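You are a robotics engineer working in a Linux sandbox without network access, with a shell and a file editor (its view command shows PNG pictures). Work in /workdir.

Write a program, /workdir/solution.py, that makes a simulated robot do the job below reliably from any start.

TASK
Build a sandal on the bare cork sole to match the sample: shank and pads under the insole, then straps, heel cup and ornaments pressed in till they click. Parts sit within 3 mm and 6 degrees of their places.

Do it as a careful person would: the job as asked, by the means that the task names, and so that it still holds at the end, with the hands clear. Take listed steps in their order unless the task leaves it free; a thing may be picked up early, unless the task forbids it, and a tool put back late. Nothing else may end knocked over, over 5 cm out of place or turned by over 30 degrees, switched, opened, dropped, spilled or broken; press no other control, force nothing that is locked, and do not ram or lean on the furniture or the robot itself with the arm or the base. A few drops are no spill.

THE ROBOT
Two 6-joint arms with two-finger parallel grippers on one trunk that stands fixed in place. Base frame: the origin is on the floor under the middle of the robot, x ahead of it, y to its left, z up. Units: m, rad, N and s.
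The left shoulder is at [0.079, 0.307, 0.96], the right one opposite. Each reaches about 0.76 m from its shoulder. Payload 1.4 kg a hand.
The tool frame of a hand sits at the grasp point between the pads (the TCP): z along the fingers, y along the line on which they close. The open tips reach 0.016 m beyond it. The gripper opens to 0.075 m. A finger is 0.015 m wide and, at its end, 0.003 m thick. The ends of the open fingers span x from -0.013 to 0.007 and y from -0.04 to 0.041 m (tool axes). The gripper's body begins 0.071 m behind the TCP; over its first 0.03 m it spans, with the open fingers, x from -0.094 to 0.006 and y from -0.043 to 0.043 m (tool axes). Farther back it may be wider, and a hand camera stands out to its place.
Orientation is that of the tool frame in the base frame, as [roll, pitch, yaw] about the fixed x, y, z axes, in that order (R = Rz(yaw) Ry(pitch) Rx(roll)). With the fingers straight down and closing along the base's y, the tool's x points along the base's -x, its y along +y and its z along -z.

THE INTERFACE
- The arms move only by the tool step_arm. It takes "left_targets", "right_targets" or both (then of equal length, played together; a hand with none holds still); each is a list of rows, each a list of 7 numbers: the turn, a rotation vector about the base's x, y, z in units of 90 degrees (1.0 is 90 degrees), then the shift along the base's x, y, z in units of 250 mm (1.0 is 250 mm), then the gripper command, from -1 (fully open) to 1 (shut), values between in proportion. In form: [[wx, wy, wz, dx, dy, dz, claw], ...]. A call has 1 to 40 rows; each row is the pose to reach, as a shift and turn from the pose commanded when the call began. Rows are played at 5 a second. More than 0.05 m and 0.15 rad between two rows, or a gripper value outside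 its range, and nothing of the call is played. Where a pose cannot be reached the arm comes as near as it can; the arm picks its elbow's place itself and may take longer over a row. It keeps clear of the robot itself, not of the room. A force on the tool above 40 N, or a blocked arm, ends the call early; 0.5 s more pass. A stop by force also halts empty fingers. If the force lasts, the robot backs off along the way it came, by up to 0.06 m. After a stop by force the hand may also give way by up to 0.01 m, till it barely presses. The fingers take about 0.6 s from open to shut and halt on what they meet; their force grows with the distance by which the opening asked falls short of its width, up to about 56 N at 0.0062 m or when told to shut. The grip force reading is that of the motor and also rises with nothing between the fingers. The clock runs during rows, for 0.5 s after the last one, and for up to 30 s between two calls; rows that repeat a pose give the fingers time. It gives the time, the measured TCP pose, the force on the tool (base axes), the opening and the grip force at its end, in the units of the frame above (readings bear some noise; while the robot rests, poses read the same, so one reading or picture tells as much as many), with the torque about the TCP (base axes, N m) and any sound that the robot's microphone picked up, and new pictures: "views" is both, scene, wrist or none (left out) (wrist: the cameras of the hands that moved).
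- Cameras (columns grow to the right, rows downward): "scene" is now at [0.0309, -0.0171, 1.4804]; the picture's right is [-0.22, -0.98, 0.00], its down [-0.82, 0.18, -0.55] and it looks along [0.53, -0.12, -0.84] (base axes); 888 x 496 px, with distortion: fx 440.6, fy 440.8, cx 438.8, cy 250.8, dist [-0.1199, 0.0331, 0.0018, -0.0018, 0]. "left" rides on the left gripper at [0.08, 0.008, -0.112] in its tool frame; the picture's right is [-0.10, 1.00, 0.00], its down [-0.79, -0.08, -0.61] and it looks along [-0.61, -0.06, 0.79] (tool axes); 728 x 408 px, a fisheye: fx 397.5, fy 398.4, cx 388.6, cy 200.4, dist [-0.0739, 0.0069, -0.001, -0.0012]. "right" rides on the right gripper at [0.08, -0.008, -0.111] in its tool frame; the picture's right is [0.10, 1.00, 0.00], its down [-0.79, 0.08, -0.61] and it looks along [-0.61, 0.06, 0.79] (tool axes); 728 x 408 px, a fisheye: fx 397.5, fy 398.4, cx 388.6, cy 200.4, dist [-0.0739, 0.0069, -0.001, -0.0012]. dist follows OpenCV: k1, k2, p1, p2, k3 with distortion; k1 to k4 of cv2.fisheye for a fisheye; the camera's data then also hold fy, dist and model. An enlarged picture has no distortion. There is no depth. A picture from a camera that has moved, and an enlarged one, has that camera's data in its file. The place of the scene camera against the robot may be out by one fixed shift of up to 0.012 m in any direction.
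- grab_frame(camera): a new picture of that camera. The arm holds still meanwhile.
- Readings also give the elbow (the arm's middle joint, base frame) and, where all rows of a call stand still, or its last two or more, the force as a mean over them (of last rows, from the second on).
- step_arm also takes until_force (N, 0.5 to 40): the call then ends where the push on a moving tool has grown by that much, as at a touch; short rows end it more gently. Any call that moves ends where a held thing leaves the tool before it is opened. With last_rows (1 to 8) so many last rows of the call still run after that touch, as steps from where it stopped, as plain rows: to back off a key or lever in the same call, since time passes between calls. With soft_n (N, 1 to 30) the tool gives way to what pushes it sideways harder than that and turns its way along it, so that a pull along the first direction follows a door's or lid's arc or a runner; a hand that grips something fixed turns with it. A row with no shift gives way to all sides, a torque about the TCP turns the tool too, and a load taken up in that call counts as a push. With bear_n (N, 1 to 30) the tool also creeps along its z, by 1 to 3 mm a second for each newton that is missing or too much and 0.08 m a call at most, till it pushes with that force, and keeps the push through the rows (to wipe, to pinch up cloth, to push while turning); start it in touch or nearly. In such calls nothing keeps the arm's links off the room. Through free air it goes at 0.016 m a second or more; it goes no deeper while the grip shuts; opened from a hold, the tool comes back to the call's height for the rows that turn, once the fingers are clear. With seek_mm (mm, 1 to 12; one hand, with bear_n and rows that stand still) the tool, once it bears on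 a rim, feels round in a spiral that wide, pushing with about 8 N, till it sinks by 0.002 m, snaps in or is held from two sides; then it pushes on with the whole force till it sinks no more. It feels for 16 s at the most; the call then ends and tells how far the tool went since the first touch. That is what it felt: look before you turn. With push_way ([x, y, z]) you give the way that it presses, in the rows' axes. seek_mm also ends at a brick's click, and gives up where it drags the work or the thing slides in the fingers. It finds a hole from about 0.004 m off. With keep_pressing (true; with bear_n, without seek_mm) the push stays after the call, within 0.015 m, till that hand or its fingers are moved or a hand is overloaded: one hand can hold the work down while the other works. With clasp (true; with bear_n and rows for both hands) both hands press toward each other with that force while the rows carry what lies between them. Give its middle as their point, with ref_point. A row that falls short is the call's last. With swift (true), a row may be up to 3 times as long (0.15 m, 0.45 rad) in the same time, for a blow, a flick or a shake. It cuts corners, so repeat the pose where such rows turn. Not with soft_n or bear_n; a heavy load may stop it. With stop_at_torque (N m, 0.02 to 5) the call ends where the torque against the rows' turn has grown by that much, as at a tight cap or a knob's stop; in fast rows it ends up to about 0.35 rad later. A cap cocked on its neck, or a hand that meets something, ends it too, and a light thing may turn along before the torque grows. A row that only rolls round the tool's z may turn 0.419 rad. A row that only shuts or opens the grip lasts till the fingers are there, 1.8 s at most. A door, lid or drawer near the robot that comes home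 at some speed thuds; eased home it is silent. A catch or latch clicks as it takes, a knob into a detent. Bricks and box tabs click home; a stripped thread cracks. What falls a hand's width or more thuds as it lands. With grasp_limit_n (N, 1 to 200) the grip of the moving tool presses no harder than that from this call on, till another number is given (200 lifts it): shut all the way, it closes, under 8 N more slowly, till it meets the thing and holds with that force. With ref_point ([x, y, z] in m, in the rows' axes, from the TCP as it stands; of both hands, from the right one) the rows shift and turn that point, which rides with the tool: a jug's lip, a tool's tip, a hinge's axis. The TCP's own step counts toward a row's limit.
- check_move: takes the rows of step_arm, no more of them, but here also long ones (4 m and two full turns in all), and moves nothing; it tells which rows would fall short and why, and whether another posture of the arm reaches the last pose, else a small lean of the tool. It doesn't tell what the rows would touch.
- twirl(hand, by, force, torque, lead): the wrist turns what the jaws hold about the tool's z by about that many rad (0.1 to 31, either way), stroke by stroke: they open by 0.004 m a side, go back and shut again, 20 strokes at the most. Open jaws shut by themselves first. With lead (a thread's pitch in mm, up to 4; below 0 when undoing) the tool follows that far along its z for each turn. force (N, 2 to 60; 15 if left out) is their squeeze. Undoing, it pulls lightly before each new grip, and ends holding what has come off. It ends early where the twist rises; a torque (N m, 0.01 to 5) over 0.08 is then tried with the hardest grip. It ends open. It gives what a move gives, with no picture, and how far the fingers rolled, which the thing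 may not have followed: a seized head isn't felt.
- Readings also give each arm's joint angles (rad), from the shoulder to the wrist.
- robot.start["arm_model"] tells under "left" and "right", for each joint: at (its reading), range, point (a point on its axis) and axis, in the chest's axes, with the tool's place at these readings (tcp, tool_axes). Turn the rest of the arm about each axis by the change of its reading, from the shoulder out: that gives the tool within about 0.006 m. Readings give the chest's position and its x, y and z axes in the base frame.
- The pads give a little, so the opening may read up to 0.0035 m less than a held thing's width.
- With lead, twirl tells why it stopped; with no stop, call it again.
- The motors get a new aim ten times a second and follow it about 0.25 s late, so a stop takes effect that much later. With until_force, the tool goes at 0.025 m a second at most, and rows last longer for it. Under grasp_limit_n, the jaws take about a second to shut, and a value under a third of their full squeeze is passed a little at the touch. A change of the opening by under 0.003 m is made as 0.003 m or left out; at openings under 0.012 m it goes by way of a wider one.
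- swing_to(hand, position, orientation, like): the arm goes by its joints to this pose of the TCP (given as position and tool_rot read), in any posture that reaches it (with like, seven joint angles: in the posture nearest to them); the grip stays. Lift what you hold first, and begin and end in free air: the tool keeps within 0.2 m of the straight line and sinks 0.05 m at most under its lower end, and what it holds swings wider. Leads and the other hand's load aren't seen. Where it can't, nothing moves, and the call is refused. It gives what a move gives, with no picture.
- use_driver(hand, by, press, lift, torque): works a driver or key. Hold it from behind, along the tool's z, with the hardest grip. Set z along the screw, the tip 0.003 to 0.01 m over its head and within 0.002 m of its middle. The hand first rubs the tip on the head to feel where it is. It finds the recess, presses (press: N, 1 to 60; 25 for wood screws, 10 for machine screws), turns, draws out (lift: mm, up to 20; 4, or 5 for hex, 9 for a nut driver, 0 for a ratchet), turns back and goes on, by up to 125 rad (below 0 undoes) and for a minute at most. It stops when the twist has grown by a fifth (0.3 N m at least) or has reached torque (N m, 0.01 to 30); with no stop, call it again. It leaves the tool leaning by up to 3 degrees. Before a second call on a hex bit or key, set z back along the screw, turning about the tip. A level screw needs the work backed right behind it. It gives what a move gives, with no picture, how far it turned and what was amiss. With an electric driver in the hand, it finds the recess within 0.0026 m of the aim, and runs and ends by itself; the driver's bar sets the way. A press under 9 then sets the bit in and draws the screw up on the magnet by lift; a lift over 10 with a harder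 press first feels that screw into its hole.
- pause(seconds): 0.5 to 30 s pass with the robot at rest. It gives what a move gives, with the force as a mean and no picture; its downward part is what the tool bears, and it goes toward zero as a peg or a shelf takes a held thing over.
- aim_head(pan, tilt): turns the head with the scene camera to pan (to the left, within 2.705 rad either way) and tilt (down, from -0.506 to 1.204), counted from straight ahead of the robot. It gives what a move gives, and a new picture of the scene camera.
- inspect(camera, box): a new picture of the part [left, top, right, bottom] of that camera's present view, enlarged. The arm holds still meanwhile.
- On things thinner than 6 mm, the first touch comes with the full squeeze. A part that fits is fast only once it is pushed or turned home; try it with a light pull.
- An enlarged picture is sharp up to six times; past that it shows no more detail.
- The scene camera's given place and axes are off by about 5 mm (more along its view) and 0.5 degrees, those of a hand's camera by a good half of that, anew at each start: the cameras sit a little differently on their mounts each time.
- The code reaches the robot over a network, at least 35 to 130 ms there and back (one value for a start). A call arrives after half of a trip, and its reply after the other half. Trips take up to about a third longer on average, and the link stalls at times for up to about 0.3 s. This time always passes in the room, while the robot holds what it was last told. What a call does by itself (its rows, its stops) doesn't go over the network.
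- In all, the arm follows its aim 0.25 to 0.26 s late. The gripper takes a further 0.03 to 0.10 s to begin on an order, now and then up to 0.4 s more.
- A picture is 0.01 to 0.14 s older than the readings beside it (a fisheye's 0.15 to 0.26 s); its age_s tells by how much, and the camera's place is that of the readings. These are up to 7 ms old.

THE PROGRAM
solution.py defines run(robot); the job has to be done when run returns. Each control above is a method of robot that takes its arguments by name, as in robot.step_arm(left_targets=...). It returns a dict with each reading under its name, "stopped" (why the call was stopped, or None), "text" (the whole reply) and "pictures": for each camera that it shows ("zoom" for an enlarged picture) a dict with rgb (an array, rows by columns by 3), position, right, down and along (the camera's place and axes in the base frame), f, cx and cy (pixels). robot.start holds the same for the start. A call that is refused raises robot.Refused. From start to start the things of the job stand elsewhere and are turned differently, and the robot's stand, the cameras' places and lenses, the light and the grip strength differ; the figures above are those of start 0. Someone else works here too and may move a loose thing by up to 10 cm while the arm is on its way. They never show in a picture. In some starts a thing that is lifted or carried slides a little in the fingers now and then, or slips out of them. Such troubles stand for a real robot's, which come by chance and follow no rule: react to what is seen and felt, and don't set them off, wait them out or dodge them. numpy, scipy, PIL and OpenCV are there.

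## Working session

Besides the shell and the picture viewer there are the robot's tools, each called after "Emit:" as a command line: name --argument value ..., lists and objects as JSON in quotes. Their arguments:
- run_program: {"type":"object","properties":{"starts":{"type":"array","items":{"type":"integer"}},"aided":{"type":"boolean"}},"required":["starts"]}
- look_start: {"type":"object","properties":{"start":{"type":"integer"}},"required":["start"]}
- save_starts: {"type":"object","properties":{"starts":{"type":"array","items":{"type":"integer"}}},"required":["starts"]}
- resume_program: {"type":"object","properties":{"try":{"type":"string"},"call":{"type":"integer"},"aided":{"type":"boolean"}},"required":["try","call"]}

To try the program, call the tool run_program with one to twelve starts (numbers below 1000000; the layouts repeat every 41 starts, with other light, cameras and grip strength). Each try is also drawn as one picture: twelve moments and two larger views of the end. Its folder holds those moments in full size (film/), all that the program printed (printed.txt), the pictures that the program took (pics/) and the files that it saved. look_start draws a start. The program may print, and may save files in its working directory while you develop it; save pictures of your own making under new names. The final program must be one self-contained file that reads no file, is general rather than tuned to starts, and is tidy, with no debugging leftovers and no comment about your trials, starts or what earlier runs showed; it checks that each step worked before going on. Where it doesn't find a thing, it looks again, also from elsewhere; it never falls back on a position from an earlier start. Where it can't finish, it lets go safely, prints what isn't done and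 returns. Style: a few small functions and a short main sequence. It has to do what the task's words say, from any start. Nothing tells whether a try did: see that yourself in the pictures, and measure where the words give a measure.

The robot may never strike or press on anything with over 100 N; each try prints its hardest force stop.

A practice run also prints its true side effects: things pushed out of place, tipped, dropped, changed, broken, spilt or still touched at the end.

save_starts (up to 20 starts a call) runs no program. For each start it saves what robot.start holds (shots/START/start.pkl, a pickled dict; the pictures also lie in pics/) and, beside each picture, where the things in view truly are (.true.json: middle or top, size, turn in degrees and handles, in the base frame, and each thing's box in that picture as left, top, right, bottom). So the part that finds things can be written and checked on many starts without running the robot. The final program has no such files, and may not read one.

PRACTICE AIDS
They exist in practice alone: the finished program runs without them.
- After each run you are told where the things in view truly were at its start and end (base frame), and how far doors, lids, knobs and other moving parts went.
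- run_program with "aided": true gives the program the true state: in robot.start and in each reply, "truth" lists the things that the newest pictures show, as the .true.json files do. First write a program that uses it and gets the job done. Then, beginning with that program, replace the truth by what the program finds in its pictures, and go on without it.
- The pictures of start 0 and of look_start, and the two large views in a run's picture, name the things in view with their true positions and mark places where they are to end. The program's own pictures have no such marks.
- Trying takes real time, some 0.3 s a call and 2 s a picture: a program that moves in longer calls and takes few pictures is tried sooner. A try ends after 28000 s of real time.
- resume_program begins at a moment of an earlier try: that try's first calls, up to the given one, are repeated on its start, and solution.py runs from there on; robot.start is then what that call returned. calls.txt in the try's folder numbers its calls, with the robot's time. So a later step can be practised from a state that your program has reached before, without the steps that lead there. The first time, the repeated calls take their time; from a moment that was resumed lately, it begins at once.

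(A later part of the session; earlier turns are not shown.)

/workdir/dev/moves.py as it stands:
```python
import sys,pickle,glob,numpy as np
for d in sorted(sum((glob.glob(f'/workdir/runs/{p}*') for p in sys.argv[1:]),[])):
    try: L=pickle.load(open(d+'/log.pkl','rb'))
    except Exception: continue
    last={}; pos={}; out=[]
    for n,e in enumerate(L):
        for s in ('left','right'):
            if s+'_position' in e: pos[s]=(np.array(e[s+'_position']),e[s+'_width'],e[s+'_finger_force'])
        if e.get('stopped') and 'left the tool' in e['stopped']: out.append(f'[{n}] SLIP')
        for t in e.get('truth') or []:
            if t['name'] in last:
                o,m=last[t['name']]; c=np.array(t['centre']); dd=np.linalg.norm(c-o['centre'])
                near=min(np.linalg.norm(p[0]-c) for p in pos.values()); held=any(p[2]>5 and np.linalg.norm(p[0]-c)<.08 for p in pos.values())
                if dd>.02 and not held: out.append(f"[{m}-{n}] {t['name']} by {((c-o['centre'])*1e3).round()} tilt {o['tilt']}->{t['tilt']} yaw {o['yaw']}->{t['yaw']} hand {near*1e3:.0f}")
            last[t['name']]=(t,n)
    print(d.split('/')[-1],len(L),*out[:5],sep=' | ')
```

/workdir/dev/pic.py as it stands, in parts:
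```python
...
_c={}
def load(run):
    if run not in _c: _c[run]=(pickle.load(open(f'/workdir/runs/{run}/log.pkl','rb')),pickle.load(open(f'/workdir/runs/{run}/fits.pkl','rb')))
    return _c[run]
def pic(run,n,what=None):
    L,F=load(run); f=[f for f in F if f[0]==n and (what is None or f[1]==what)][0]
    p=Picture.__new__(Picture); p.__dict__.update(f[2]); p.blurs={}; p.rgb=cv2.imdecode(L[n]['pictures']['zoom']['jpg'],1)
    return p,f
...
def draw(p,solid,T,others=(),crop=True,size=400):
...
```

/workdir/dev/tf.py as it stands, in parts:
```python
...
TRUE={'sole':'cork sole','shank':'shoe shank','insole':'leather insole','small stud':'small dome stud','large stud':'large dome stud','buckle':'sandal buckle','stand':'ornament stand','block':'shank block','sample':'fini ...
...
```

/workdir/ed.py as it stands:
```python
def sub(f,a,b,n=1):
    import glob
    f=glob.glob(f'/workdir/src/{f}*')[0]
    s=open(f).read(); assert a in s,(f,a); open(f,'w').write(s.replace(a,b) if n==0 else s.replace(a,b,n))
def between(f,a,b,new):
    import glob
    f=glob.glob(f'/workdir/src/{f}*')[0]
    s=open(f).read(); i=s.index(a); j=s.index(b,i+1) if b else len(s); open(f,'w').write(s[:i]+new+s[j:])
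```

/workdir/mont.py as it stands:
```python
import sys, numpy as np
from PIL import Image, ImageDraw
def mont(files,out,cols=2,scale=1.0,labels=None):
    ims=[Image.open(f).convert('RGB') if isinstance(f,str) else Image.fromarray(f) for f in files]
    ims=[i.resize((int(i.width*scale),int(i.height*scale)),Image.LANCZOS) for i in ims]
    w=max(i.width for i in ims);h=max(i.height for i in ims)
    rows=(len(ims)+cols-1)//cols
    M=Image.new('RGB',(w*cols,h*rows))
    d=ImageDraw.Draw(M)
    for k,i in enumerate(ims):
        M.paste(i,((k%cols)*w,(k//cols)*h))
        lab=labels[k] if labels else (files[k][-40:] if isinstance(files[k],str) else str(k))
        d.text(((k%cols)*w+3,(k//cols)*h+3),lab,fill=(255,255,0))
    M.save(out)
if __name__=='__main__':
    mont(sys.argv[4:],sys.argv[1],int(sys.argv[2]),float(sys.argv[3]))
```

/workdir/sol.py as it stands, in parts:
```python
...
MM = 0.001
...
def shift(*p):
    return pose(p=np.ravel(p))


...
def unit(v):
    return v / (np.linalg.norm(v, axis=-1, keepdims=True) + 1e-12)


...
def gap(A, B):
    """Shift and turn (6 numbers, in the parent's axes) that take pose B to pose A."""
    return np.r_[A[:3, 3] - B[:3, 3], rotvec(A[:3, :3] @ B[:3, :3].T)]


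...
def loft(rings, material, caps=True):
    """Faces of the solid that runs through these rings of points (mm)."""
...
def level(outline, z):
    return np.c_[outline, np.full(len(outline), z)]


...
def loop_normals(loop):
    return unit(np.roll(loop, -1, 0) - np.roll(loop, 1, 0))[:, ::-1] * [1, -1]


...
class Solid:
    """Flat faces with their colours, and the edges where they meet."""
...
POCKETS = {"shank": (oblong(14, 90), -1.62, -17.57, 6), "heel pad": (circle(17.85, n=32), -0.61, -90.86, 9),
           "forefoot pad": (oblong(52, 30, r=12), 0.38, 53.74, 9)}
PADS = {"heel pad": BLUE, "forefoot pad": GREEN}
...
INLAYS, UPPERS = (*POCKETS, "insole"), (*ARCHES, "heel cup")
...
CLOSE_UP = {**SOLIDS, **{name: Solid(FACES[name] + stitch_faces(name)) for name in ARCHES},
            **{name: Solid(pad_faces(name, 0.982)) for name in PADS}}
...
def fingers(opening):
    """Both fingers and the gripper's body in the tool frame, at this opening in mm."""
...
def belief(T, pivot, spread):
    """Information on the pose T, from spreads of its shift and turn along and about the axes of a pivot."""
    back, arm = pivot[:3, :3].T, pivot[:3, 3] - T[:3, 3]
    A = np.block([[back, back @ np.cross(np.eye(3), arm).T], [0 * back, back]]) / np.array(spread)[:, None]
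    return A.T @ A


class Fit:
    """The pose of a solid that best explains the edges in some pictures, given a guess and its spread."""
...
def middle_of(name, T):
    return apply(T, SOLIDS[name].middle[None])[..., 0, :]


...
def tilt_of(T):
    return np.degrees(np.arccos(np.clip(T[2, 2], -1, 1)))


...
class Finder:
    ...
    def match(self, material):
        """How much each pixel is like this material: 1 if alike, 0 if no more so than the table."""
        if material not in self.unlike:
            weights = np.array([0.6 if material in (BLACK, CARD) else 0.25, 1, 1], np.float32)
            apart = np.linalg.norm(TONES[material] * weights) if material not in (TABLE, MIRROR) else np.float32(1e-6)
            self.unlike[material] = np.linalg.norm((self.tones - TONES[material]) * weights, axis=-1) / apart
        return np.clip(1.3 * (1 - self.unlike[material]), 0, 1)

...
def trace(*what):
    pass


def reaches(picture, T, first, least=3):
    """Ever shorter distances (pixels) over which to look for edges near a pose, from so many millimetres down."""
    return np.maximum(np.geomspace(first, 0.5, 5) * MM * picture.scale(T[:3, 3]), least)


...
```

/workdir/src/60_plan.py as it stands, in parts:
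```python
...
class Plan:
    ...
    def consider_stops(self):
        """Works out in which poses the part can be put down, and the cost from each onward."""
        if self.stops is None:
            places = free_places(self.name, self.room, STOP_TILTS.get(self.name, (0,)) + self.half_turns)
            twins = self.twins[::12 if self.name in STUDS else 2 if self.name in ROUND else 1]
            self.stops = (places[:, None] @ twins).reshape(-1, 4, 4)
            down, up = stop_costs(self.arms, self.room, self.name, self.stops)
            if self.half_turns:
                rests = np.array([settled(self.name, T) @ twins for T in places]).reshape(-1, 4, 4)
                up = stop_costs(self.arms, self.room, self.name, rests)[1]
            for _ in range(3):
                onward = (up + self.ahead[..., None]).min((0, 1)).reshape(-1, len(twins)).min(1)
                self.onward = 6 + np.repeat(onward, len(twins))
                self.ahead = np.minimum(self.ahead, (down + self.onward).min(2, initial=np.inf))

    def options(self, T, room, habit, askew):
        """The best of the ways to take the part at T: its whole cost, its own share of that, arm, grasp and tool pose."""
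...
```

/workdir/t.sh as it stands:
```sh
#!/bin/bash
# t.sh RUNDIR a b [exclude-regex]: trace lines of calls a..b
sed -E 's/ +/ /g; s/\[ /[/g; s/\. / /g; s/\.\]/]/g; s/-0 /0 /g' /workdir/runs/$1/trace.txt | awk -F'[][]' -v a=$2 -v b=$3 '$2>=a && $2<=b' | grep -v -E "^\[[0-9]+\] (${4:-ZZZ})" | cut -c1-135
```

View /workdir/v/m.png

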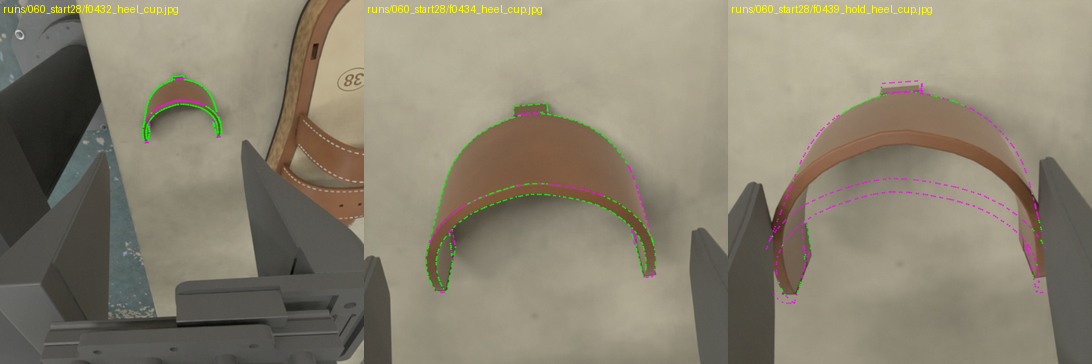

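```bash
cd /workdir; python3 - <<'E'
from ed import *
sub('80',"""    for _ in range(3):
        off = gap(tool, hand.tool)
        trace("at grasp", off * 1000)
        if -0.6 * MM < off[2] < 1.1 * MM and np.linalg.norm(off[:3]) < 2.2 * MM:
            break
""","""    for slack in np.linspace(1, 1.5, 6) * MM:
        off = gap(tool, hand.tool)
        trace("at grasp", off * 1000)
        if -0.6 < off[2] / slack < 1.1 and np.linalg.norm(off[:3]) < 2.2 * slack:
            break
""")
E
cd dev; cat > falls.py <<'E'
from pic import *
import pic as P,os,re
for d in sorted(sum((glob.glob(f'/workdir/runs/{p}*') for p in sys.argv[1:]),[])):
    run=os.path.basename(d)
    try: L,F=load(run)
    except Exception: continue
    name=None
    for l in open(d+'/trace.txt'):
        m=re.match(r'\[(\d+)\] gripped (\w+ \w+)',l)
        if m: name=m[2]
        m=re.match(r'\[(\d+)\] put down (.*)',l)
        if m and name in UPPERS:
            n=int(m[1]); k=name[:4]
            ts=[(i,t['tilt'],t['centre'][2]) for i in range(n-2,min(n+22,len(L))) for t in L[i].get('truth') or [] if t['name'].startswith(k) and ('strap' in t['name'] or 'cup' in t['name'])]
            before=[t for t in ts if t[0]<=n]; after=[t for t in ts if t[0]>n]
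            if before and before[-1][1]<45:
                f=[f for f in F if f[0]<=n and f[1].startswith('hold')][-1]
                print(run[:3],run[9:],n,k,'FELL' if after and after[0][1]>45 else 'ok  ' if after else '?   ','lean',round(np.degrees(np.arccos(-f[5][2,2]))),'fit tilt',round(tilt_of(f[3])),' '.join(m[2].split()),[t[0]-n for t in before[-1:]+after[:1]],[t[1] for t in before[-1:]+after[:1]])
    P._c.clear()
E
python3 falls.py 058 059 060 | grep -E "toe|inst" | sort -k4,5
```

```text
058 12 358 inst ok   lean 43 fit tilt 3 [ -0.1 -2.2 0.7 -19.8 3.9 0.3] [0, 1] [2, 2]
058 14 335 inst ok   lean 53 fit tilt 12 [ 1.3 4.8 3.5 13.4 -4.3 -0.2] [0, 1] [10, 10]
058 16 354 inst ok   lean 43 fit tilt 1 [ 0.5 0.2 1.7 7.7 8.4 -1.7] [0, 1] [0, 0]
058 41 448 inst ok   lean 43 fit tilt 1 [ 1.9 -0.1 -0.1 -7.8 -2.4 5.1] [0, 1] [0, 0]
058 44 319 inst ok   lean 43 fit tilt 2 [ 1.4 1.6 2.1 3.1 -5.6 -4.5] [0, 1] [1, 1]
058 45 389 inst ok   lean 48 fit tilt 1 [-0.2 -0.6 -1.5 6. 7.1 -0.8] [0, 1] [0, 0]
058 47 296 inst ok   lean 39 fit tilt 1 [ 2.3 0.3 4.4 10.1 -6.8 -4. ] [0, 1] [1, 1]
059 13 421 inst ok   lean 39 fit tilt 3 [ 0.5 1.1 5.3 4.6 9.8 -6.2] [0, 1] [0, 0]
059 15 374 inst ok   lean 47 fit tilt 1 [-0.5 0.8 0.5 6.7 5.2 3.2] [0, 1] [0, 0]
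059 17 393 inst ok   lean 56 fit tilt 6 [ 0.2 0.4 -1.6 0.4 2.7 -2.1] [0, 1] [6, 6]
059 17 426 inst ok   lean 46 fit tilt 1 [ 0.4 -0. 1.6 3.5 4.5 -2.8] [0, 1] [1, 1]
059 18 352 inst ok   lean 37 fit tilt 1 [-0.5 0.5 0.5 4.2 4.8 -1.8] [0, 1] [1, 1]
059 19 388 inst ok   lean 43 fit tilt 1 [-1.4 1.8 0.9 9.7 12.1 -5. ] [0, 1] [0, 0]
059 21 321 inst ok   lean 55 fit tilt 6 [-2.4 -0.5 0.8 0.3 7.4 5. ] [0, 1] [6, 6]
059 22 325 inst ok   lean 46 fit tilt 0 [-0.1 2.2 1.7 15.9 1.5 -0.5] [0, 1] [0, 0]
060 2 345 inst ok   lean 56 fit tilt 15 [ 4.6 1.2 11.6 1.6 3.3 -21.1] [0, 1] [7, 7]
060 23 377 inst ok   lean 55 fit tilt 6 [ 4.1 -2.7 2.9 -9.7 -21. -0. ] [0, 1] [5, 5]
060 24 364 inst ok   lean 55 fit tilt 6 [ -0.5 -1.8 1.1 -19.7 -0.4 2. ] [0, 1] [6, 6]
060 25 427 inst ok   lean 47 fit tilt 1 [ 0.7 0.2 -0.5 4.6 4.8 1.5] [0, 1] [1, 1]
060 26 299 inst ok   lean 52 fit tilt 10 [ 1.9 1.6 3.4 10. -7.7 -2.6] [0, 1] [9, 9]
060 28 364 inst ok   lean 53 fit tilt 9 [ 0.6 1.6 5.4 9.6 0.6 -3.9] [0, 1] [9, 9]
060 29 381 inst ok   lean 55 fit tilt 6 [ 2.2 1.9 4.4 14.1 -7. -2.4] [0, 1] [6, 6]
060 8 402 inst ok   lean 52 fit tilt 9 [-1.1 0.8 -0.4 0.9 5. -0.6] [0, 1] [9, 9]
058 12 267 toe  ok   lean 40 fit tilt 3 [ -0.8 -0.5 -0.9 0.4 8.7 -10.5] [0, 1] [3, 3]
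058 14 204 toe  ok   lean 37 fit tilt 7 [-0. -0.5 1.6 7.8 6.3 -0.2] [0, 1] [4, 4]
058 16 217 toe  ok   lean 37 fit tilt 1 [ 0.2 0.6 -0.4 -3. 5.2 -3.6] [0, 1] [1, 1]
058 41 339 toe  ok   lean 37 fit tilt 1 [-1.8 1.2 -3. -1.6 7.6 4. ] [0, 1] [3, 3]
058 44 208 toe  ok   lean 38 fit tilt 6 [ 1.9 -0.4 0.3 3.6 -0.1 -4. ] [0, 1] [7, 7]
058 45 219 toe  ok   lean 37 fit tilt 10 [ 2.3 -1.5 1.8 -7.1 -0.6 2. ] [0, 1] [6, 6]
058 45 270 toe  ok   lean 37 fit tilt 0 [-1.8 3.2 -1.9 12.4 4.9 -0.2] [0, 1] [1, 1]
058 47 186 toe  ok   lean 39 fit tilt 6 [ 0.4 -0.6 -2.3 -6.7 4.7 -1.6] [0, 1] [6, 6]
059 13 330 toe  ok   lean 37 fit tilt 6 [-1.3 -0.6 0.3 0.5 2.3 -1.3] [0, 1] [6, 6]
059 15 257 toe  ok   lean 40 fit tilt 6 [ 0.3 -1.1 3.5 -6.3 9.7 13.6] [0, 1] [7, 7]
059 17 251 toe  ok   lean 38 fit tilt 1 [ -0.1 0.4 -1.4 2.9 8.8 -11.2] [0, 1] [1, 1]
059 18 238 toe  ok   lean 37 fit tilt 4 [ 2.6 -0.7 -1.6 -1.7 -9.2 -1.3] [0, 1] [4, 4]
059 19 271 toe  ok   lean 38 fit tilt 3 [ 0.7 1.3 -0.9 3.6 -3.2 -2.8] [0, 1] [3, 3]
059 21 202 toe  ok   lean 38 fit tilt 1 [-0.3 1. 0.7 10.2 -0.8 0.6] [0, 1] [1, 1]
059 22 228 toe  ok   lean 38 fit tilt 4 [ 0.2 -0.2 2.6 2.6 6. 4. ] [0, 1] [3, 3]
060 2 225 toe  ok   lean 40 fit tilt 5 [ -2.1 -1.8 5.1 -11.5 20.7 -1.7] [0, 1] [4, 4]
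060 2 247 toe  ok   lean 40 fit tilt 4 [ 0.4 1.6 1.5 8.6 1.2 -1.6] [0, 1] [5, 5]
060 23 256 toe  ok   lean 36 fit tilt 9 [-0.2 -0.7 0.8 -4.4 2.3 -1.7] [0, 1] [9, 9]
060 23 298 toe  ok   lean 38 fit tilt 8 [-0.6 -0.9 4. -4.4 4.2 0.7] [0, 1] [7, 7]
060 24 201 toe  ok   lean 38 fit tilt 8 [-0.7 -0.7 -0.3 -5.7 5.1 2.7] [0, 1] [7, 7]
060 25 364 toe  ok   lean 39 fit tilt 6 [ 0.4 -0.3 4.3 5.1 4.1 5.5] [0, 1] [6, 6]
060 26 180 toe  ok   lean 39 fit tilt 9 [ 0.5 -0.4 -0.3 0.1 3.4 3.7] [0, 1] [8, 8]
060 28 235 toe  ok   lean 38 fit tilt 7 [ -0.6 0.1 -1.7 -10.5 1.1 0.1] [0, 1] [7, 7]
060 29 268 toe  ok   lean 37 fit tilt 8 [ 0.6 0.2 -0.3 1.8 -2.2 -5.1] [0, 1] [6, 6]
060 8 279 toe  ok   lean 39 fit tilt 8 [ 0.4 0.1 2.1 -6.4 -2.3 3.5] [0, 1] [6, 6]
060 8 322 toe  ok   lean 38 fit tilt 9 [-0.5 1. 1.5 -1.8 4. -4.3] [0, 1] [9, 9]
```

```bash
cd /workdir/dev; sed -i "s/for t in L\[i\].get('truth') or \[\] if/if L[i]['call']=='inspect' for t in L[i].get('truth') or [] if/; s/range(n-2,min(n+22/range(n-3,min(n+30/" falls.py; python3 falls.py 056 057 058 059 060 | grep -E "toe|inst" | sort -k4,5 | awk '{print $1,$2,$3,$4,$5,$7,$10,"z",$(NF-7),$(NF-1),$NF}' | tr -d '[],' | column -c 200
```

```text
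bash: column: command not found
```

```bash
cd /workdir/dev; python3 falls.py 056 057 058 059 060 > /tmp/falls.txt; grep -E "toe|inst" /tmp/falls.txt | tr -d '[],' | sort -k4,4 -k10,10n | awk '{printf "%s_%s:%s %s %s lean%s tilt%s z%s true%s | %s", $1,$2,$3,$4,$5,$7,$10,$13,$(NF-1),(NR%3?"":"\n")}'
```

```text
057_11:371 inst ok lean39 tilt0 z-2.8 true1 | 059_22:325 inst ok lean46 tilt0 z1.7 true1 | 057_0:362 inst ok lean43 tilt1 z0.3 true1 | 
057_10:378 inst ok lean38 tilt1 z0.4 true1 | 057_4:332 inst ok lean45 tilt1 z0.1 true1 | 057_7:411 inst ok lean47 tilt1 z0.1 true2 | 
057_9:303 inst ok lean47 tilt1 z-0.6 true1 | 058_16:354 inst ok lean43 tilt1 z1.7 true1 | 058_41:448 inst ok lean43 tilt1 z-0.1 true1 | 
058_45:389 inst ok lean48 tilt1 z-1.5 true1 | 058_47:296 inst ok lean39 tilt1 z4.4 true0 | 059_15:374 inst ok lean47 tilt1 z0.5 true1 | 
059_17:426 inst ok lean46 tilt1 z1.6 true2 | 059_18:352 inst ok lean37 tilt1 z0.5 true2 | 059_19:388 inst ok lean43 tilt1 z0.9 true1 | 
060_25:427 inst ok lean47 tilt1 z-0.5 true0 | 058_44:319 inst ok lean43 tilt2 z2.1 true1 | 058_12:358 inst ok lean43 tilt3 z0.7 true4 | 
059_13:421 inst ok lean39 tilt3 z5.3 true4 | 057_5:375 inst ok lean55 tilt6 z-0.9 true7 | 059_17:393 inst FELL lean56 tilt6 z-1.6 true7 | 
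059_21:321 inst ok lean55 tilt6 z0.8 true6 | 060_23:377 inst ok lean55 tilt6 z2.9 true7 | 060_24:364 inst ok lean55 tilt6 z1.1 true7 | 
060_29:381 inst ok lean55 tilt6 z4.4 true7 | 060_28:364 inst ok lean53 tilt9 z5.4 true10 | 060_8:402 inst ok lean52 tilt9 z-0.4 true9 | 
060_26:299 inst ok lean52 tilt10 z3.4 true11 | 058_14:335 inst ok lean53 tilt12 z3.5 true14 | 060_2:345 inst ok lean56 tilt15 z11.6 true16 | 
058_45:270 toe ok lean37 tilt0 z-1.9 true1 | 057_10:258 toe ok lean35 tilt1 z-2.3 true3 | 058_16:217 toe ok lean37 tilt1 z-0.4 true3 | 
058_41:339 toe ok lean37 tilt1 z-3. true3 | 059_17:251 toe ok lean38 tilt1 z-1.4 true1 | 059_21:202 toe ok lean38 tilt1 z0.7 true1 | 
057_0:260 toe ok lean37 tilt3 z-0.8 true5 | 057_5:237 toe ok lean37 tilt3 z-0.9 true3 | 058_12:267 toe ok lean40 tilt3 z-0.9 true4 | 
059_19:271 toe ok lean38 tilt3 z-0.9 true4 | 057_11:252 toe ok lean36 tilt4 z2.5 true5 | 057_7:304 toe ok lean37 tilt4 z0.5 true4 | 
057_9:197 toe ok lean39 tilt4 z3.1 true4 | 059_18:238 toe ok lean37 tilt4 z-1.6 true5 | 059_22:228 toe ok lean38 tilt4 z2.6 true4 | 
060_2:247 toe ok lean40 tilt4 z1.5 true5 | 060_2:225 toe FELL lean40 tilt5 z5.1 true5 | 058_44:208 toe ok lean38 tilt6 z0.3 true7 | 
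058_47:186 toe ok lean39 tilt6 z-2.3 true6 | 059_13:330 toe ok lean37 tilt6 z0.3 true6 | 059_15:257 toe ok lean40 tilt6 z3.5 true8 | 
060_25:364 toe ok lean39 tilt6 z4.3 true6 | 058_14:204 toe ok lean37 tilt7 z1.6 true8 | 060_28:235 toe ok lean38 tilt7 z-1.7 true7 | 
060_23:298 toe ok lean38 tilt8 z4. true9 | 060_24:201 toe ok lean38 tilt8 z-0.3 true9 | 060_29:268 toe ok lean37 tilt8 z-0.3 true7 | 
060_8:279 toe FELL lean39 tilt8 z2.1 true8 | 057_4:221 toe ok lean36 tilt9 z1.8 true7 | 060_23:256 toe ok lean36 tilt9 z0.8 true10 | 
060_26:180 toe ok lean39 tilt9 z-0.3 true9 | 060_8:322 toe ok lean38 tilt9 z1.5 true9 | 058_45:219 toe FELL lean37 tilt10 z1.8 true10 | 
```

```bash
cd /workdir; X="aim|sole|evenness|stand|sign|large|buckle|small"; ./t.sh 060_start23 256 290 "$X" | head -14; echo; ./t.sh 060_start26 275 292 "$X" | head -10; echo; ./t.sh 060_start28 327 352 "$X" | head -10; python3 dev/moves.py 060 | cut -c1-330
```

```text
[256] put down [-0.2 -0.7 0.8 -4.4 2.3 -1.7]
[264] toe strap r q 0.98 n 361 [5.5 1.3 0.1 0.6 0.7 0.5]
[266] toe strap r q 0.00 n 373 [1.2 1.2 0 0 0 -0.8]
[266] TROUBLE the toe strap is not where it was
[268] sample r q 0.00 n 0 [0 0 0 0 0 0]
[268] wide strap r q 0.86 n 194 [-1.5 5.8 -0.2 -0.2 0.3 0 ]
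[268] scan [28.7 -2 74 ] {'toe strap': array([293., -106., 748])}
[271] toe strap r q 0.87 n 444 [0.4 1.4 -0.3 0.1 0.4 0 ]
[271] wide strap r q 1.00 n 423 [0.9 0.9 0.1 0.3 0.3 -0.6]
[273] toe strap r q 0.83 n 382 [-0.3 -0.6 1.5 -0.2 -0.2 0 ]
[274] at grasp [0.6 0.4 0.3 -1.9 -0.6 1.6]
[275] gripped toe strap 3.0999999999999996 4.306556397036122 31.2
[277] hold toe strap r q 0.91 n 369 [0.2 0.2 -0.5 0.4 -0.7 -0.8]
[280] hold toe strap r q 0.89 n 370 [0.1 0 -0.3 -0.2 0.2 -0.1]

[278] BUILT wide strap TRUE [0.2 0.8 -0.1] yaw 0.0 tilt 0
[278] CHECKPOINT wide strap t 541.7 wall 602
[280] instep strap l q 0.89 n 352 [0.5 1.2 5.6 -0.7 -0.1 1.3]
[280] heel cup l q 0.75 n 385 [13 -18.8 4.5 -2.9 0.4 0.4]
[282] instep strap l q 0.02 n 352 [12.4 -4 0.5 -0.1 0 3.7]
[282] TROUBLE the instep strap is not where it was
[286] heel cup r q 0.82 n 253 [-12.4 20.5 -3.3 -0.9 0.1 1.1]
[286] scan [37.5 -21.4 74 ] {'instep strap': array([319., -121., 747])}
[289] instep strap r q 0.86 n 418 [5.3 -2.1 -1.8 0.4 1.2 0.5]
[291] instep strap r q 0.67 n 379 [1 -1.5 0.4 -0.1 -0.3 -0.5]

[327] BUILT wide strap TRUE [-0.1 0.1 -0.1] yaw 0.0 tilt 0
[327] CHECKPOINT wide strap t 611.4 wall 669
[331] instep strap r q 0.85 n 431 [-10.2 3 1.6 -0.1 -0.7 0.4]
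[333] instep strap r q 0.02 n 407 [-6.2 -8.9 -0.2 -0.3 0.1 4.1]
[333] TROUBLE the instep strap is not where it was
[335] heel cup r q 0.91 n 44 [-3.6 -4.2 -0.1 0 0.4 0 ]
[335] scan [27.9 -26 74 ] {}
[349] instep strap r q 0.83 n 433 [-9.4 2.2 0.7 -0.3 -0.8 0.1]
[351] instep strap r q 0.69 n 406 [-1.3 2.2 0.8 -0.1 0.7 0.4]
060_start2 | 545 | [226-227] toe strap by [  5. -21. -14.] tilt 4->90 yaw 18.0->19.0 hand 59 | [383-384] heel cup by [44. 51.  0.] tilt 90->90 yaw -66.0->-65.0 hand 155
060_start23 | 581 | [264-265] toe strap by [  7. -85.  -9.] tilt 0->90 yaw -42.0->-46.0 hand 107
060_start24 | 585 | [325] SLIP | [324-325] instep strap by [  4.   5. -29.] tilt 90->90 yaw -49.0->-50.0 hand 91 | [343] SLIP | [342-343] instep strap by [ 42. -43. -23.] tilt 91->90 yaw -51.0->-13.0 hand 64 | [467-468] sandal buckle by [24.  8.  0.] tilt 0->0 yaw 180.0->-178.0 hand 120
060_start25 | 627
060_start26 | 512 | [280-281] instep strap by [-22.  55.   0.] tilt 90->90 yaw -139.0->-143.0 hand 59
060_start28 | 621 | [331-332] instep strap by [-6. 60.  0.] tilt 90->90 yaw 71.0->69.0 hand 57
060_start29 | 597
060_start8 | 635 | [280-281] toe strap by [  0. -23. -10.] tilt 6->90 yaw -1.0->-1.0 hand 54
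```

```bash
cd /workdir; ./t.sh 060_start25 95 250 "sole|evenness|stand|sign|large|buckle|small|stroke|home|hold" | head -60
```

```text
[95] aim [0.1 0.7 -3.3 0.1 0.1 0.1] miss 1.2 tilt 0.2 TRUE [0 -0.8 3.9] yaw 0.0 tilt 1
[97] aim [-2.3 1.7 -3.5 0.2 0.8 -0.1] miss 1.5 tilt 0.3 TRUE [2 -1.8 3.9] yaw 0.0 tilt 1
[99] aim [-0.4 0.3 -2.2 0 0.4 0 ] miss 0.5 tilt 0.2 TRUE [0 0.2 2.9] yaw 0.0 tilt 0
[101] down [-1.1 1 -0.8 0.5 0.2 -0.1] TRUE [-1 1.2 -0.1] yaw 0.0 tilt 0
[104] aim [0.3 -0.2 -3.9 -0.1 0.3 0.1] miss 2.1 tilt 0.3 TRUE [0 0.2 4.9] yaw 0.0 tilt 0
[106] aim [-1 1 -4.4 0.1 0.5 -0.1] miss 0.5 tilt 0.3 TRUE [1 -0.8 4.9] yaw 0.0 tilt 1
[108] down [-0.3 0.2 -0.8 0.4 -0.1 0.1] TRUE [0 0.2 -0.1] yaw 0.0 tilt 0
[112] part shank l q 0.98 n 328 [0.4 0.4 -0.1 0.2 0.2 -0.3]
[112] unseated 0.6298955100215015
[112] BUILT shank TRUE [1 -0.8 -0.1] yaw 0.0 tilt 0
[112] CHECKPOINT shank t 216.5 wall 287
[115] heel pad l q 0.93 n 500 [-0.9 2.6 -3.6 -0.1 0 -1.1]
[117] heel pad l q 0.93 n 500 [0 -1.9 0.6 0 0 -0.3]
[120] felt heel pad [0.5 0.6 0 ] [-0.9, 0.1, 0.9]
[123] at grasp [-1.2 -0.2 -0.4 -0.9 1.2 1.6]
[124] gripped heel pad 33.599999999999994 35.700000097981246 18.0
[130] aim [0.8 0.8 -7.4 0.4 -0.4 -0.7] miss 3.6 tilt 0.2 TRUE [-1.2 -0.5 7.4] yaw -8.0 tilt 10
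[132] aim [-1.7 2.8 -8 0.9 0.3 -0.6] miss 0.8 tilt 0.2 TRUE [0.8 -2.5 8.4] yaw -8.0 tilt 9
[134] aim [-2.2 4.3 -5.5 1.3 0.5 0 ] miss 2.3 tilt 0.0 TRUE [0.8 -3.5 5.4] yaw -8.0 tilt 9
[136] aim [-0.8 1.3 -5.8 0.4 0.4 0 ] miss 1.4 tilt 0.1 TRUE [0.8 -2.5 6.4] yaw -8.0 tilt 9
[138] aim [-2.4 3.3 -5.6 0.9 0.7 0.2] miss 1.3 tilt 0.1 TRUE [1.8 -3.5 5.4] yaw -9.0 tilt 9
[140] aim [-0.2 0.7 -4.5 0.4 0.2 0.2] miss 1.6 tilt 0.1 TRUE [-0.2 -1.5 5.4] yaw -9.0 tilt 9
[142] aim [-2.3 2.7 -5.3 0.7 0.7 0.3] miss 0.9 tilt 0.1 TRUE [1.8 -2.5 5.4] yaw -9.0 tilt 9
[144] down [-0.4 1.4 -2.4 0.4 0.1 -0.4] TRUE [-1.2 1.5 -1.6] yaw -9.0 tilt 10
[148] part heel pad l q 0.93 n 500 [-0.9 2.2 8.3 19.8 8.9 -0.8]
[148] unseated 9.544130891356712
[157] part heel pad l q 0.94 n 381 [-0.7 1.8 8.2 19.3 7.6 -0.6]
[157] unseated 9.180611615385258
[166] part heel pad l q 0.93 n 387 [-0.6 1.6 8.3 18.4 6.7 0.2]
[166] unseated 8.938024298378837
[175] part heel pad l q 0.92 n 411 [0.5 0.7 7.6 10.7 -5.3 0.9]
[175] unseated 6.3485581515830125
[184] part heel pad l q 0.93 n 404 [0.6 0.7 7.1 11.2 -4.2 -1.1]
[184] unseated 5.840459284602098
[195] part heel pad l q 0.94 n 378 [-0.6 0.8 5.6 13.3 8.8 -0.5]
[195] unseated 5.348634629784879
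[206] part heel pad l q 0.94 n 328 [-1 0 3.6 3.7 17.1 0.5]
[206] unseated 5.820996904322097
[216] TROUBLE the heel pad does not sit right
[221] forefoot pad r q 0.93 n 402 [6.7 3.7 1.8 0.1 0.1 1.1]
[221] scan [41.2 6.5 74 ] {'heel pad': array([419., 66., 774])}
[226] heel pad l q 1.00 n 395 [-5.4 0.6 -4 -2.5 -0.9 0 ]
[226] sample l q 0.92 n 158 [-0.7 1 -1.5 0 0 0.5]
[226] forefoot pad l q 0.95 n 382 [-2.9 -1.3 -0.7 0.1 0.3 -0.3]
[228] heel pad l q 0.88 n 395 [-0.3 -0.3 -1.7 0 -0.8 1.3]
[229] at grasp [1.1 1.3 -3.4 7.3 -1.4 6.7]
[230] at grasp [-0.3 0.5 -3.3 6.5 1.2 -1.6]
[231] at grasp [-0.2 0.7 -2.7 3.2 3.2 -0.2]
[233] gripped heel pad 0.0 35.700000097981246 28.6
[238] aim [2.5 -0.5 4.6 -0.1 0.5 1.5] miss 1.0 tilt 1.3 TRUE [1.2 -1.2 -9.6] yaw -13.0 tilt 0
[241] aim [3 -0.8 4.4 0.5 2.3 -1.1] miss 1.2 tilt 3.1 TRUE [1.2 -1.2 -9.6] yaw -13.0 tilt 0
[244] aim [2.2 -0.6 4.3 1.1 2.2 0.2] miss 0.7 tilt 3.1 TRUE [1.2 -1.2 -9.6] yaw -13.0 tilt 0
[247] aim [2.1 -0.6 3.5 -0.1 2.4 2.7] miss 0.7 tilt 3.1 TRUE [1.2 -1.2 -9.6] yaw -13.0 tilt 0
[250] aim [1.8 -0.4 3.2 0.3 2.7 0.4] miss 0.6 tilt 3.2 TRUE [1.2 -1.2 -9.6] yaw -13.0 tilt 0
```

```bash
cd /workdir; ./t.sh 060_start25 125 129 "sole"; ./t.sh 060_start25 206 290 "sole|evenness|stand|sign|large|buckle|small|stroke|aim" | grep -v "forefoot\|at grasp" | head -30; R=runs/060_start25; python3 mont.py v/m.png 4 0.4 $R/f0126_hold* $R/f0130_hold* $R/f0148_part* $R/f0175_part* $R/f0206_part* $R/f0216_part* $R/f0228_heel* $R/f0235_hold*
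```

```text
[126] hold heel pad l q 0.89 n 737 [-0.4 -1.3 2.4 -2.2 9.1 1.4]
[206] home 0.7824974411463663
[206] part heel pad l q 0.94 n 328 [-1 0 3.6 3.7 17.1 0.5]
[206] unseated 5.820996904322097
[216] TROUBLE the heel pad does not sit right
[221] scan [41.2 6.5 74 ] {'heel pad': array([419., 66., 774])}
[226] heel pad l q 1.00 n 395 [-5.4 0.6 -4 -2.5 -0.9 0 ]
[226] sample l q 0.92 n 158 [-0.7 1 -1.5 0 0 0.5]
[228] heel pad l q 0.88 n 395 [-0.3 -0.3 -1.7 0 -0.8 1.3]
[233] gripped heel pad 0.0 35.700000097981246 28.6
[235] hold heel pad l q 0.48 n 720 [-3.8 -0.6 -4.6 -0.3 -1.2 0.7]
[237] hold heel pad l q 0.90 n 634 [-2.7 1.5 -13.8 1.3 1 -0.6]
[238] hold heel pad l q 0.90 n 644 [0.1 -0.3 -0.1 -1.5 -1.3 -1.3]
[240] hold heel pad l q 0.85 n 655 [-4.3 -0.4 -8.4 -0.7 0 1.3]
[241] hold heel pad l q 0.88 n 657 [-0.2 0.2 -0.4 0.3 -1.9 -0.2]
[243] hold heel pad l q 0.85 n 660 [-4.6 0.2 -6.4 -0.6 -0.2 -0.1]
[244] hold heel pad l q 0.88 n 664 [0.3 -0.1 -0.8 -0.5 -1.6 -0.3]
[246] hold heel pad l q 0.80 n 692 [-3.1 2.4 -7.9 1.1 3.1 -2.7]
[247] hold heel pad l q 0.79 n 681 [-0.1 0 0 -0.7 -4.9 0.1]
[249] hold heel pad l q 0.87 n 679 [-4.4 0.9 -7.5 0.9 3.3 0.1]
[250] hold heel pad l q 0.87 n 677 [0 0 0 -0.9 -5.3 -0.5]
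[252] down [-2 0.6 -4.1 -0.3 -2.6 -0.4] TRUE [1.2 -1.2 -9.6] yaw -13.0 tilt 0
[256] home 0.7715765247410817
[256] part heel pad l q 0.90 n 421 [-0.7 0.3 3.4 0.1 -3.5 -2.1]
[256] unseated 1.1615639688089854
[256] BUILT heel pad TRUE [1.2 -1.2 -0.6] yaw -13.0 tilt 0
[256] CHECKPOINT heel pad t 513.9 wall 517
[281] down [-0.8 1.2 -1.7 0.2 0.1 0 ] TRUE [-0.2 0.4 -1.6] yaw 0.0 tilt 2
[285] home 0.8080246913580249
[285] unseated 0.9423522065620797
[287] insole l q 0.98 n 480 [-4.9 1.7 0 0.3 0.3 0.4]Traceback (most recent call last):
  File "/workdir/mont.py", line 16, in <module>
    mont(sys.argv[4:],sys.argv[1],int(sys.argv[2]),float(sys.argv[3]))
    ~~~~^^^^^^^^^^^^^^^^^^^^^^^^^^^^^^^^^^^^^^^^^^^^^^^^^^^^^^^^^^^^^^
  File "/workdir/mont.py", line 4, in mont
    ims=[Image.open(f).convert('RGB') if isinstance(f,str) else Image.fromarray(f) for f in files]
         ~~~~~~~~~~^^^
    fp = builtins.open(filename, "rb")
FileNotFoundError: [Errno 2] No such file or directory: 'runs/060_start25/f0216_part*'
```

View /workdir/v/m.png

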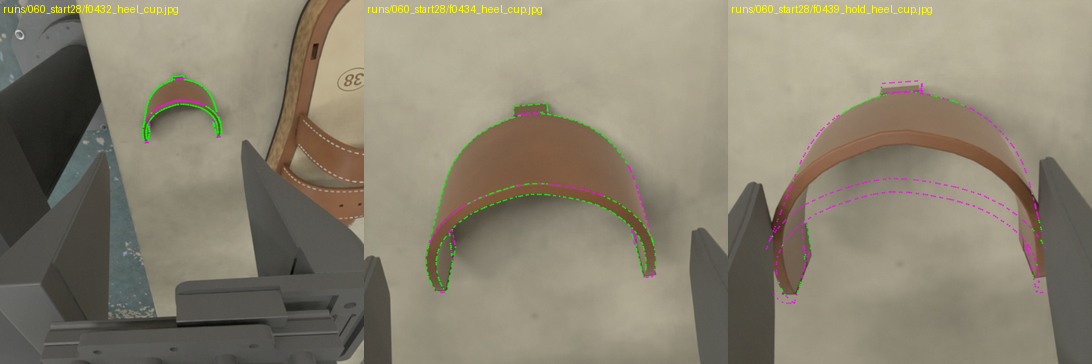

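```bash
cd /workdir; R=runs/060_start25; python3 mont.py v/m.png 4 0.4 $R/f0126_hold* $R/f0130_hold* $R/f0148_part* $R/f0166_part* $R/f0175_part* $R/f0195_part* $R/f0206_part* $R/f0228_heel*; cd dev; python3 - <<'E'
from pic import *
L,F=load('060_start25')
for n in (124,126,130,144,148,157,166,175,184,195,206,221):
    print(n,[(t['centre'],t['tilt']) for t in L[n]['truth'] if t['name'] in('heel pad','cork sole')])
E
```

```text
124 [([0.396, -0.022, 0.757], 0), ([0.598, 0.268, 0.745], 1)]
126 [([0.396, -0.022, 0.757], 0), ([0.596, 0.267, 0.769], 0)]
130 [([0.396, -0.022, 0.757], 0), ([0.408, 0.067, 0.783], 10)]
144 [([0.396, -0.022, 0.757], 0), ([0.408, 0.069, 0.774], 10)]
148 [([0.397, -0.024, 0.757], 0), ([0.411, 0.066, 0.773], 23)]
157 [([0.397, -0.024, 0.757], 0), ([0.411, 0.066, 0.772], 22)]
166 [([0.397, -0.023, 0.757], 0), ([0.411, 0.066, 0.772], 21)]
175 [([0.397, -0.023, 0.757], 0), ([0.411, 0.066, 0.772], 20)]
184 [([0.397, -0.023, 0.757], 0), ([0.411, 0.066, 0.771], 19)]
195 [([0.397, -0.023, 0.757], 0), ([0.411, 0.066, 0.77], 11)]
206 [([0.397, -0.023, 0.757], 0), ([0.412, 0.065, 0.766], 0)]
221 [([0.397, -0.023, 0.757], 0), ([0.412, 0.065, 0.766], 0)]
```

View /workdir/v/m.png

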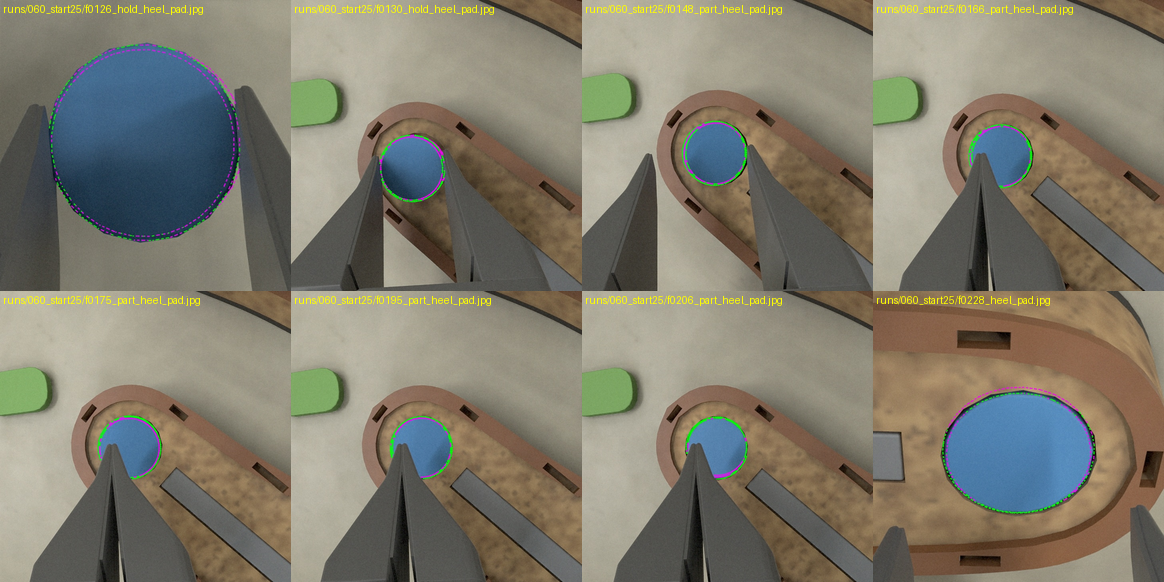

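```bash
cd /workdir/dev; cat > tilts.py <<'E'
from pic import *
import pic as P,os,re
from tf import TRUE
import collections
out=collections.defaultdict(list)
for d in sorted(sum((glob.glob(f'/workdir/runs/{p}*') for p in sys.argv[1:]),[])):
    run=os.path.basename(d)
    try: L,F=load(run)
    except Exception: continue
    picks=[int(m[1]) for l in open(d+'/trace.txt') if (m:=re.match(r'\[(\d+)\] gripped',l))]
    for n in picks:
        f=[f for f in F if n<f[0]<=n+3 and f[1].startswith('hold')][:1]
        if not f: continue
        f=f[0]; name=f[1][5:]
        if name in UPPERS: continue
        t=[t for t in L[f[0]].get('truth') or [] if t['name'].startswith(TRUE.get(name,name))]
        view=np.degrees(np.arccos(abs(unit(f[3][:3,3]-f[2]['T'][:3,3])@f[3][:3,2])))
        if t and tilt_of(f[4])<20: out[name].append((round(view),round(tilt_of(f[4])),round(tilt_of(f[3])),t[0]['tilt']))
    P._c.clear()
for k,v in out.items(): print(k,'(view:prior,fit,true)',' '.join(f'{a}:{b},{c},{d}' for a,b,c,d in sorted(v)))
E
python3 tilts.py 058 059 060
```

```text
shank (view:prior,fit,true) 2:2,3,1 7:1,2,3 12:1,4,0 13:4,4,0 19:2,3,4 19:11,11,5 21:2,2,0 22:1,1,1 23:0,1,18 30:1,0,0 30:1,1,0 30:1,1,0 30:1,1,1 31:1,1,0 31:1,1,0 31:2,1,0 31:2,1,0 32:1,0,0 33:1,1,0 39:1,0,0 40:1,0,0 41:1,1,0 49:2,1,1 49:3,3,0 50:1,1,0 51:1,1,0 51:1,1,0 52:2,1,0 59:1,1,0 59:2,3,1 60:1,0,1 60:16,20,20 61:1,1,0 72:3,1,1
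heel pad (view:prior,fit,true) 6:0,4,0 8:2,8,3 9:1,5,1 12:0,9,0 28:0,4,1 30:0,5,0 32:0,4,0 33:0,3,1 33:0,4,1 37:0,3,1 37:1,4,0 37:2,3,0 39:1,3,0 39:1,3,0 40:1,3,0 42:1,2,0 43:0,4,3 52:1,2,0 54:1,1,1 58:0,2,1 58:1,2,2 59:0,2,2 59:1,2,1 64:1,2,1 73:1,0,0
forefoot pad (view:prior,fit,true) 24:1,6,2 28:0,3,0 28:0,4,0 37:1,3,0 37:1,3,0 38:1,3,0 38:1,3,1 39:0,2,0 39:0,2,0 39:1,2,1 39:1,3,0 39:1,3,1 40:1,3,0 40:1,3,0 40:1,3,1 48:2,3,0 49:0,1,1 50:1,2,0 50:1,2,2 51:0,1,1 58:1,2,0 58:1,2,0 58:1,2,1 59:1,1,0 68:0,1,0 69:0,1,0 69:0,1,1 77:1,1,1 78:6,1,0
insole (view:prior,fit,true) 4:6,6,8 6:1,1,0 25:0,1,0 25:0,1,1 26:0,1,0 37:13,16,17 38:0,1,0 38:1,1,0 39:0,0,0 39:0,0,0 39:0,1,0 39:1,1,0 40:0,1,0 40:1,2,1 41:0,0,0 47:0,0,0 48:1,1,0 55:1,0,0 56:0,0,0 56:0,0,1 57:0,0,0 57:0,0,0 58:1,1,0 58:1,1,1 67:1,1,1
small stud (view:prior,fit,true) 3:1,2,3 11:16,12,17 27:1,2,2 31:1,2,0 32:0,4,7 37:0,3,1 38:0,2,0 39:0,4,2 41:0,2,0 41:0,3,1 46:0,2,1 46:0,3,1 46:1,3,1 47:0,3,1 47:1,3,0 50:0,2,0 51:0,2,0 51:1,1,0 51:2,3,0 55:1,5,43 59:0,12,12 61:4,2,1
buckle (view:prior,fit,true) 41:1,2,2 42:0,3,2 43:1,6,6 44:1,4,2 48:2,2,1 49:2,2,0 50:1,1,1 50:1,2,0 50:2,2,0 50:2,2,0 50:2,3,0 50:2,3,2 50:2,4,3 51:1,3,3 51:1,3,3 51:1,5,5 51:2,2,0 51:2,2,180 59:1,1,1 59:1,2,1 60:2,2,1 61:1,5,4 69:1,3,2 78:1,5,5 78:1,6,0 87:1,16,0 88:0,16,0
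large stud (view:prior,fit,true) 6:2,2,1 9:0,2,1 9:1,2,2 13:1,1,0 13:1,2,1 14:1,2,0 26:1,1,1 34:0,1,1 35:0,1,1 35:0,3,3 35:1,1,0 39:0,0,0 43:0,1,1 43:1,5,3 44:1,1,0 48:1,1,0 48:1,2,1 53:1,2,0 53:2,4,4 75:2,0,0
```

```bash
cd /workdir/dev; cat > pads.py <<'E'
from pic import *
import pic as P,os,re
from tf import TRUE
cases=[]
for d in sorted(sum((glob.glob(f'/workdir/runs/{p}*') for p in ('058','059','060')),[])):
    run=os.path.basename(d)
    try: L,F=load(run)
    except Exception: continue
    for n in [int(m[1]) for l in open(d+'/trace.txt') if (m:=re.match(r'\[(\d+)\] gripped \w+ pad',l))]:
        f=[f for f in F if n<f[0]<=n+3 and f[1].startswith('hold')][:1]
        if not f or f[0][6]<10: continue
        p,f=pic(run,f[0][0],f[0][1]); cases.append((p,f))
    P._c.clear()
pickle.dump(cases,open('/tmp/pads.pkl','wb'))
E
python3 pads.py; cat > pads2.py <<'E'
from pic import *
cases=pickle.load(open('/tmp/pads.pkl','rb'))
def model(name,scale,c_top,c_bot,depth=9):
    shape=scale*POCKETS[name][0]
    prof=((c_bot,0),(0,c_bot+.01),(0,depth-c_top-.01),(c_top,depth))
    return Solid(loft([level(shape-by*loop_normals(shape),z) for by,z in prof],PADS[name]))
for name in PADS:
  for args in ((.982,.9,.9),(.982,0.01,0.01),(.982,.9,0.01),(.982,1.5,1.5),(.982,.9,2),(.982,2,2),(.97,.9,.9),(1,.9,.9)):
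    solid=model(name,*args); out=[]
    for p,f in cases:
        if f[1][5:]!=name: continue
        T,tool=f[4],f[5]; own=[(fingers(round(f[6],1)),tool)]
        fit=Fit([(p,own)],solid,T,belief(T,tool@shift(0,0,.012),(0.001,0.0005,0.001,0.04,0.04,0.04)),reaches(p,tool,2),count=800)
        ray=unit(T[:3,3]-p.T[:3,3]); view=lambda T:np.degrees(np.arccos(-ray@T[:3,2]))
        out.append((view(fit.T)-view(T),tilt_of(fit.T),fit.quality,(middle_of(name,fit.T)-middle_of(name,T))@ray*1e3,(middle_of(name,fit.T)-middle_of(name,T))[2]*1e3))
    print(name,args,np.mean(out,0),np.std(out,0))
ims=[draw(p,CLOSE_UP[f[1][5:]],f[3],[(fingers(round(f[6],1)),f[5])],size=380) for p,f in cases[:6]]
cv2.imwrite('/workdir/v/m.png',np.vstack([np.hstack(ims[:3]),np.hstack(ims[3:])]))
E
python3 pads2.py
```

```text
heel pad (0.982, 0.9, 0.9) [-1.56  3.12  0.89 -0.41  0.81] [1.69 1.53 0.04 0.78 0.69]
heel pad (0.982, 0.01, 0.01) [ 0.42  2.23  0.9   1.71 -0.55] [1.23 1.7  0.04 1.42 0.93]
heel pad (0.982, 0.9, 0.01) [-0.52  2.46  0.88  0.23  0.57] [1.35 1.49 0.04 1.01 0.76]
heel pad (0.982, 1.5, 1.5) [-3.14  4.55  0.84 -1.12  1.26] [2.51 1.62 0.04 0.79 0.7 ]
heel pad (0.982, 0.9, 2) [-3.16  4.35  0.86 -0.91  0.87] [2.17 1.63 0.05 0.73 0.76]
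heel pad (0.982, 2, 2) [-4.47  5.79  0.8  -1.58  1.59] [3.03 1.82 0.08 0.76 0.65]
heel pad (0.97, 0.9, 0.9) [-1.66  3.07  0.89 -1.87  1.83] [1.49 1.41 0.04 0.83 0.81]
heel pad (1, 0.9, 0.9) [-1.27  3.02  0.89  1.74 -0.72] [2.01 1.66 0.04 0.68 0.79]
forefoot pad (0.982, 0.9, 0.9) [-1.62  2.32  0.9  -0.15  0.54] [1.19 1.21 0.01 0.89 0.86]
forefoot pad (0.982, 0.01, 0.01) [-0.06  1.1   0.94  0.55  0.13] [1.06 0.92 0.02 0.86 1.03]
forefoot pad (0.982, 0.9, 0.01) [-0.71  1.58  0.92 -0.07  0.71] [1.13 1.01 0.01 0.91 0.88]
forefoot pad (0.982, 1.5, 1.5) [-2.84  3.46  0.85 -0.37  0.67] [1.37 1.49 0.04 0.89 0.79]
forefoot pad (0.982, 0.9, 2) [-2.81  3.43  0.88 -0.14  0.27] [1.32 1.45 0.04 0.91 0.86]
forefoot pad (0.982, 2, 2) [-3.74  4.33  0.79 -0.53  0.78] [1.31 1.53 0.07 0.97 0.72]
forefoot pad (0.97, 0.9, 0.9) [-1.53  2.25  0.9  -1.9   1.61] [1.23 1.22 0.01 0.89 0.77]
forefoot pad (1, 0.9, 0.9) [-1.77  2.44  0.91  2.5  -1.07] [1.15 1.19 0.02 0.88 1.17]
```

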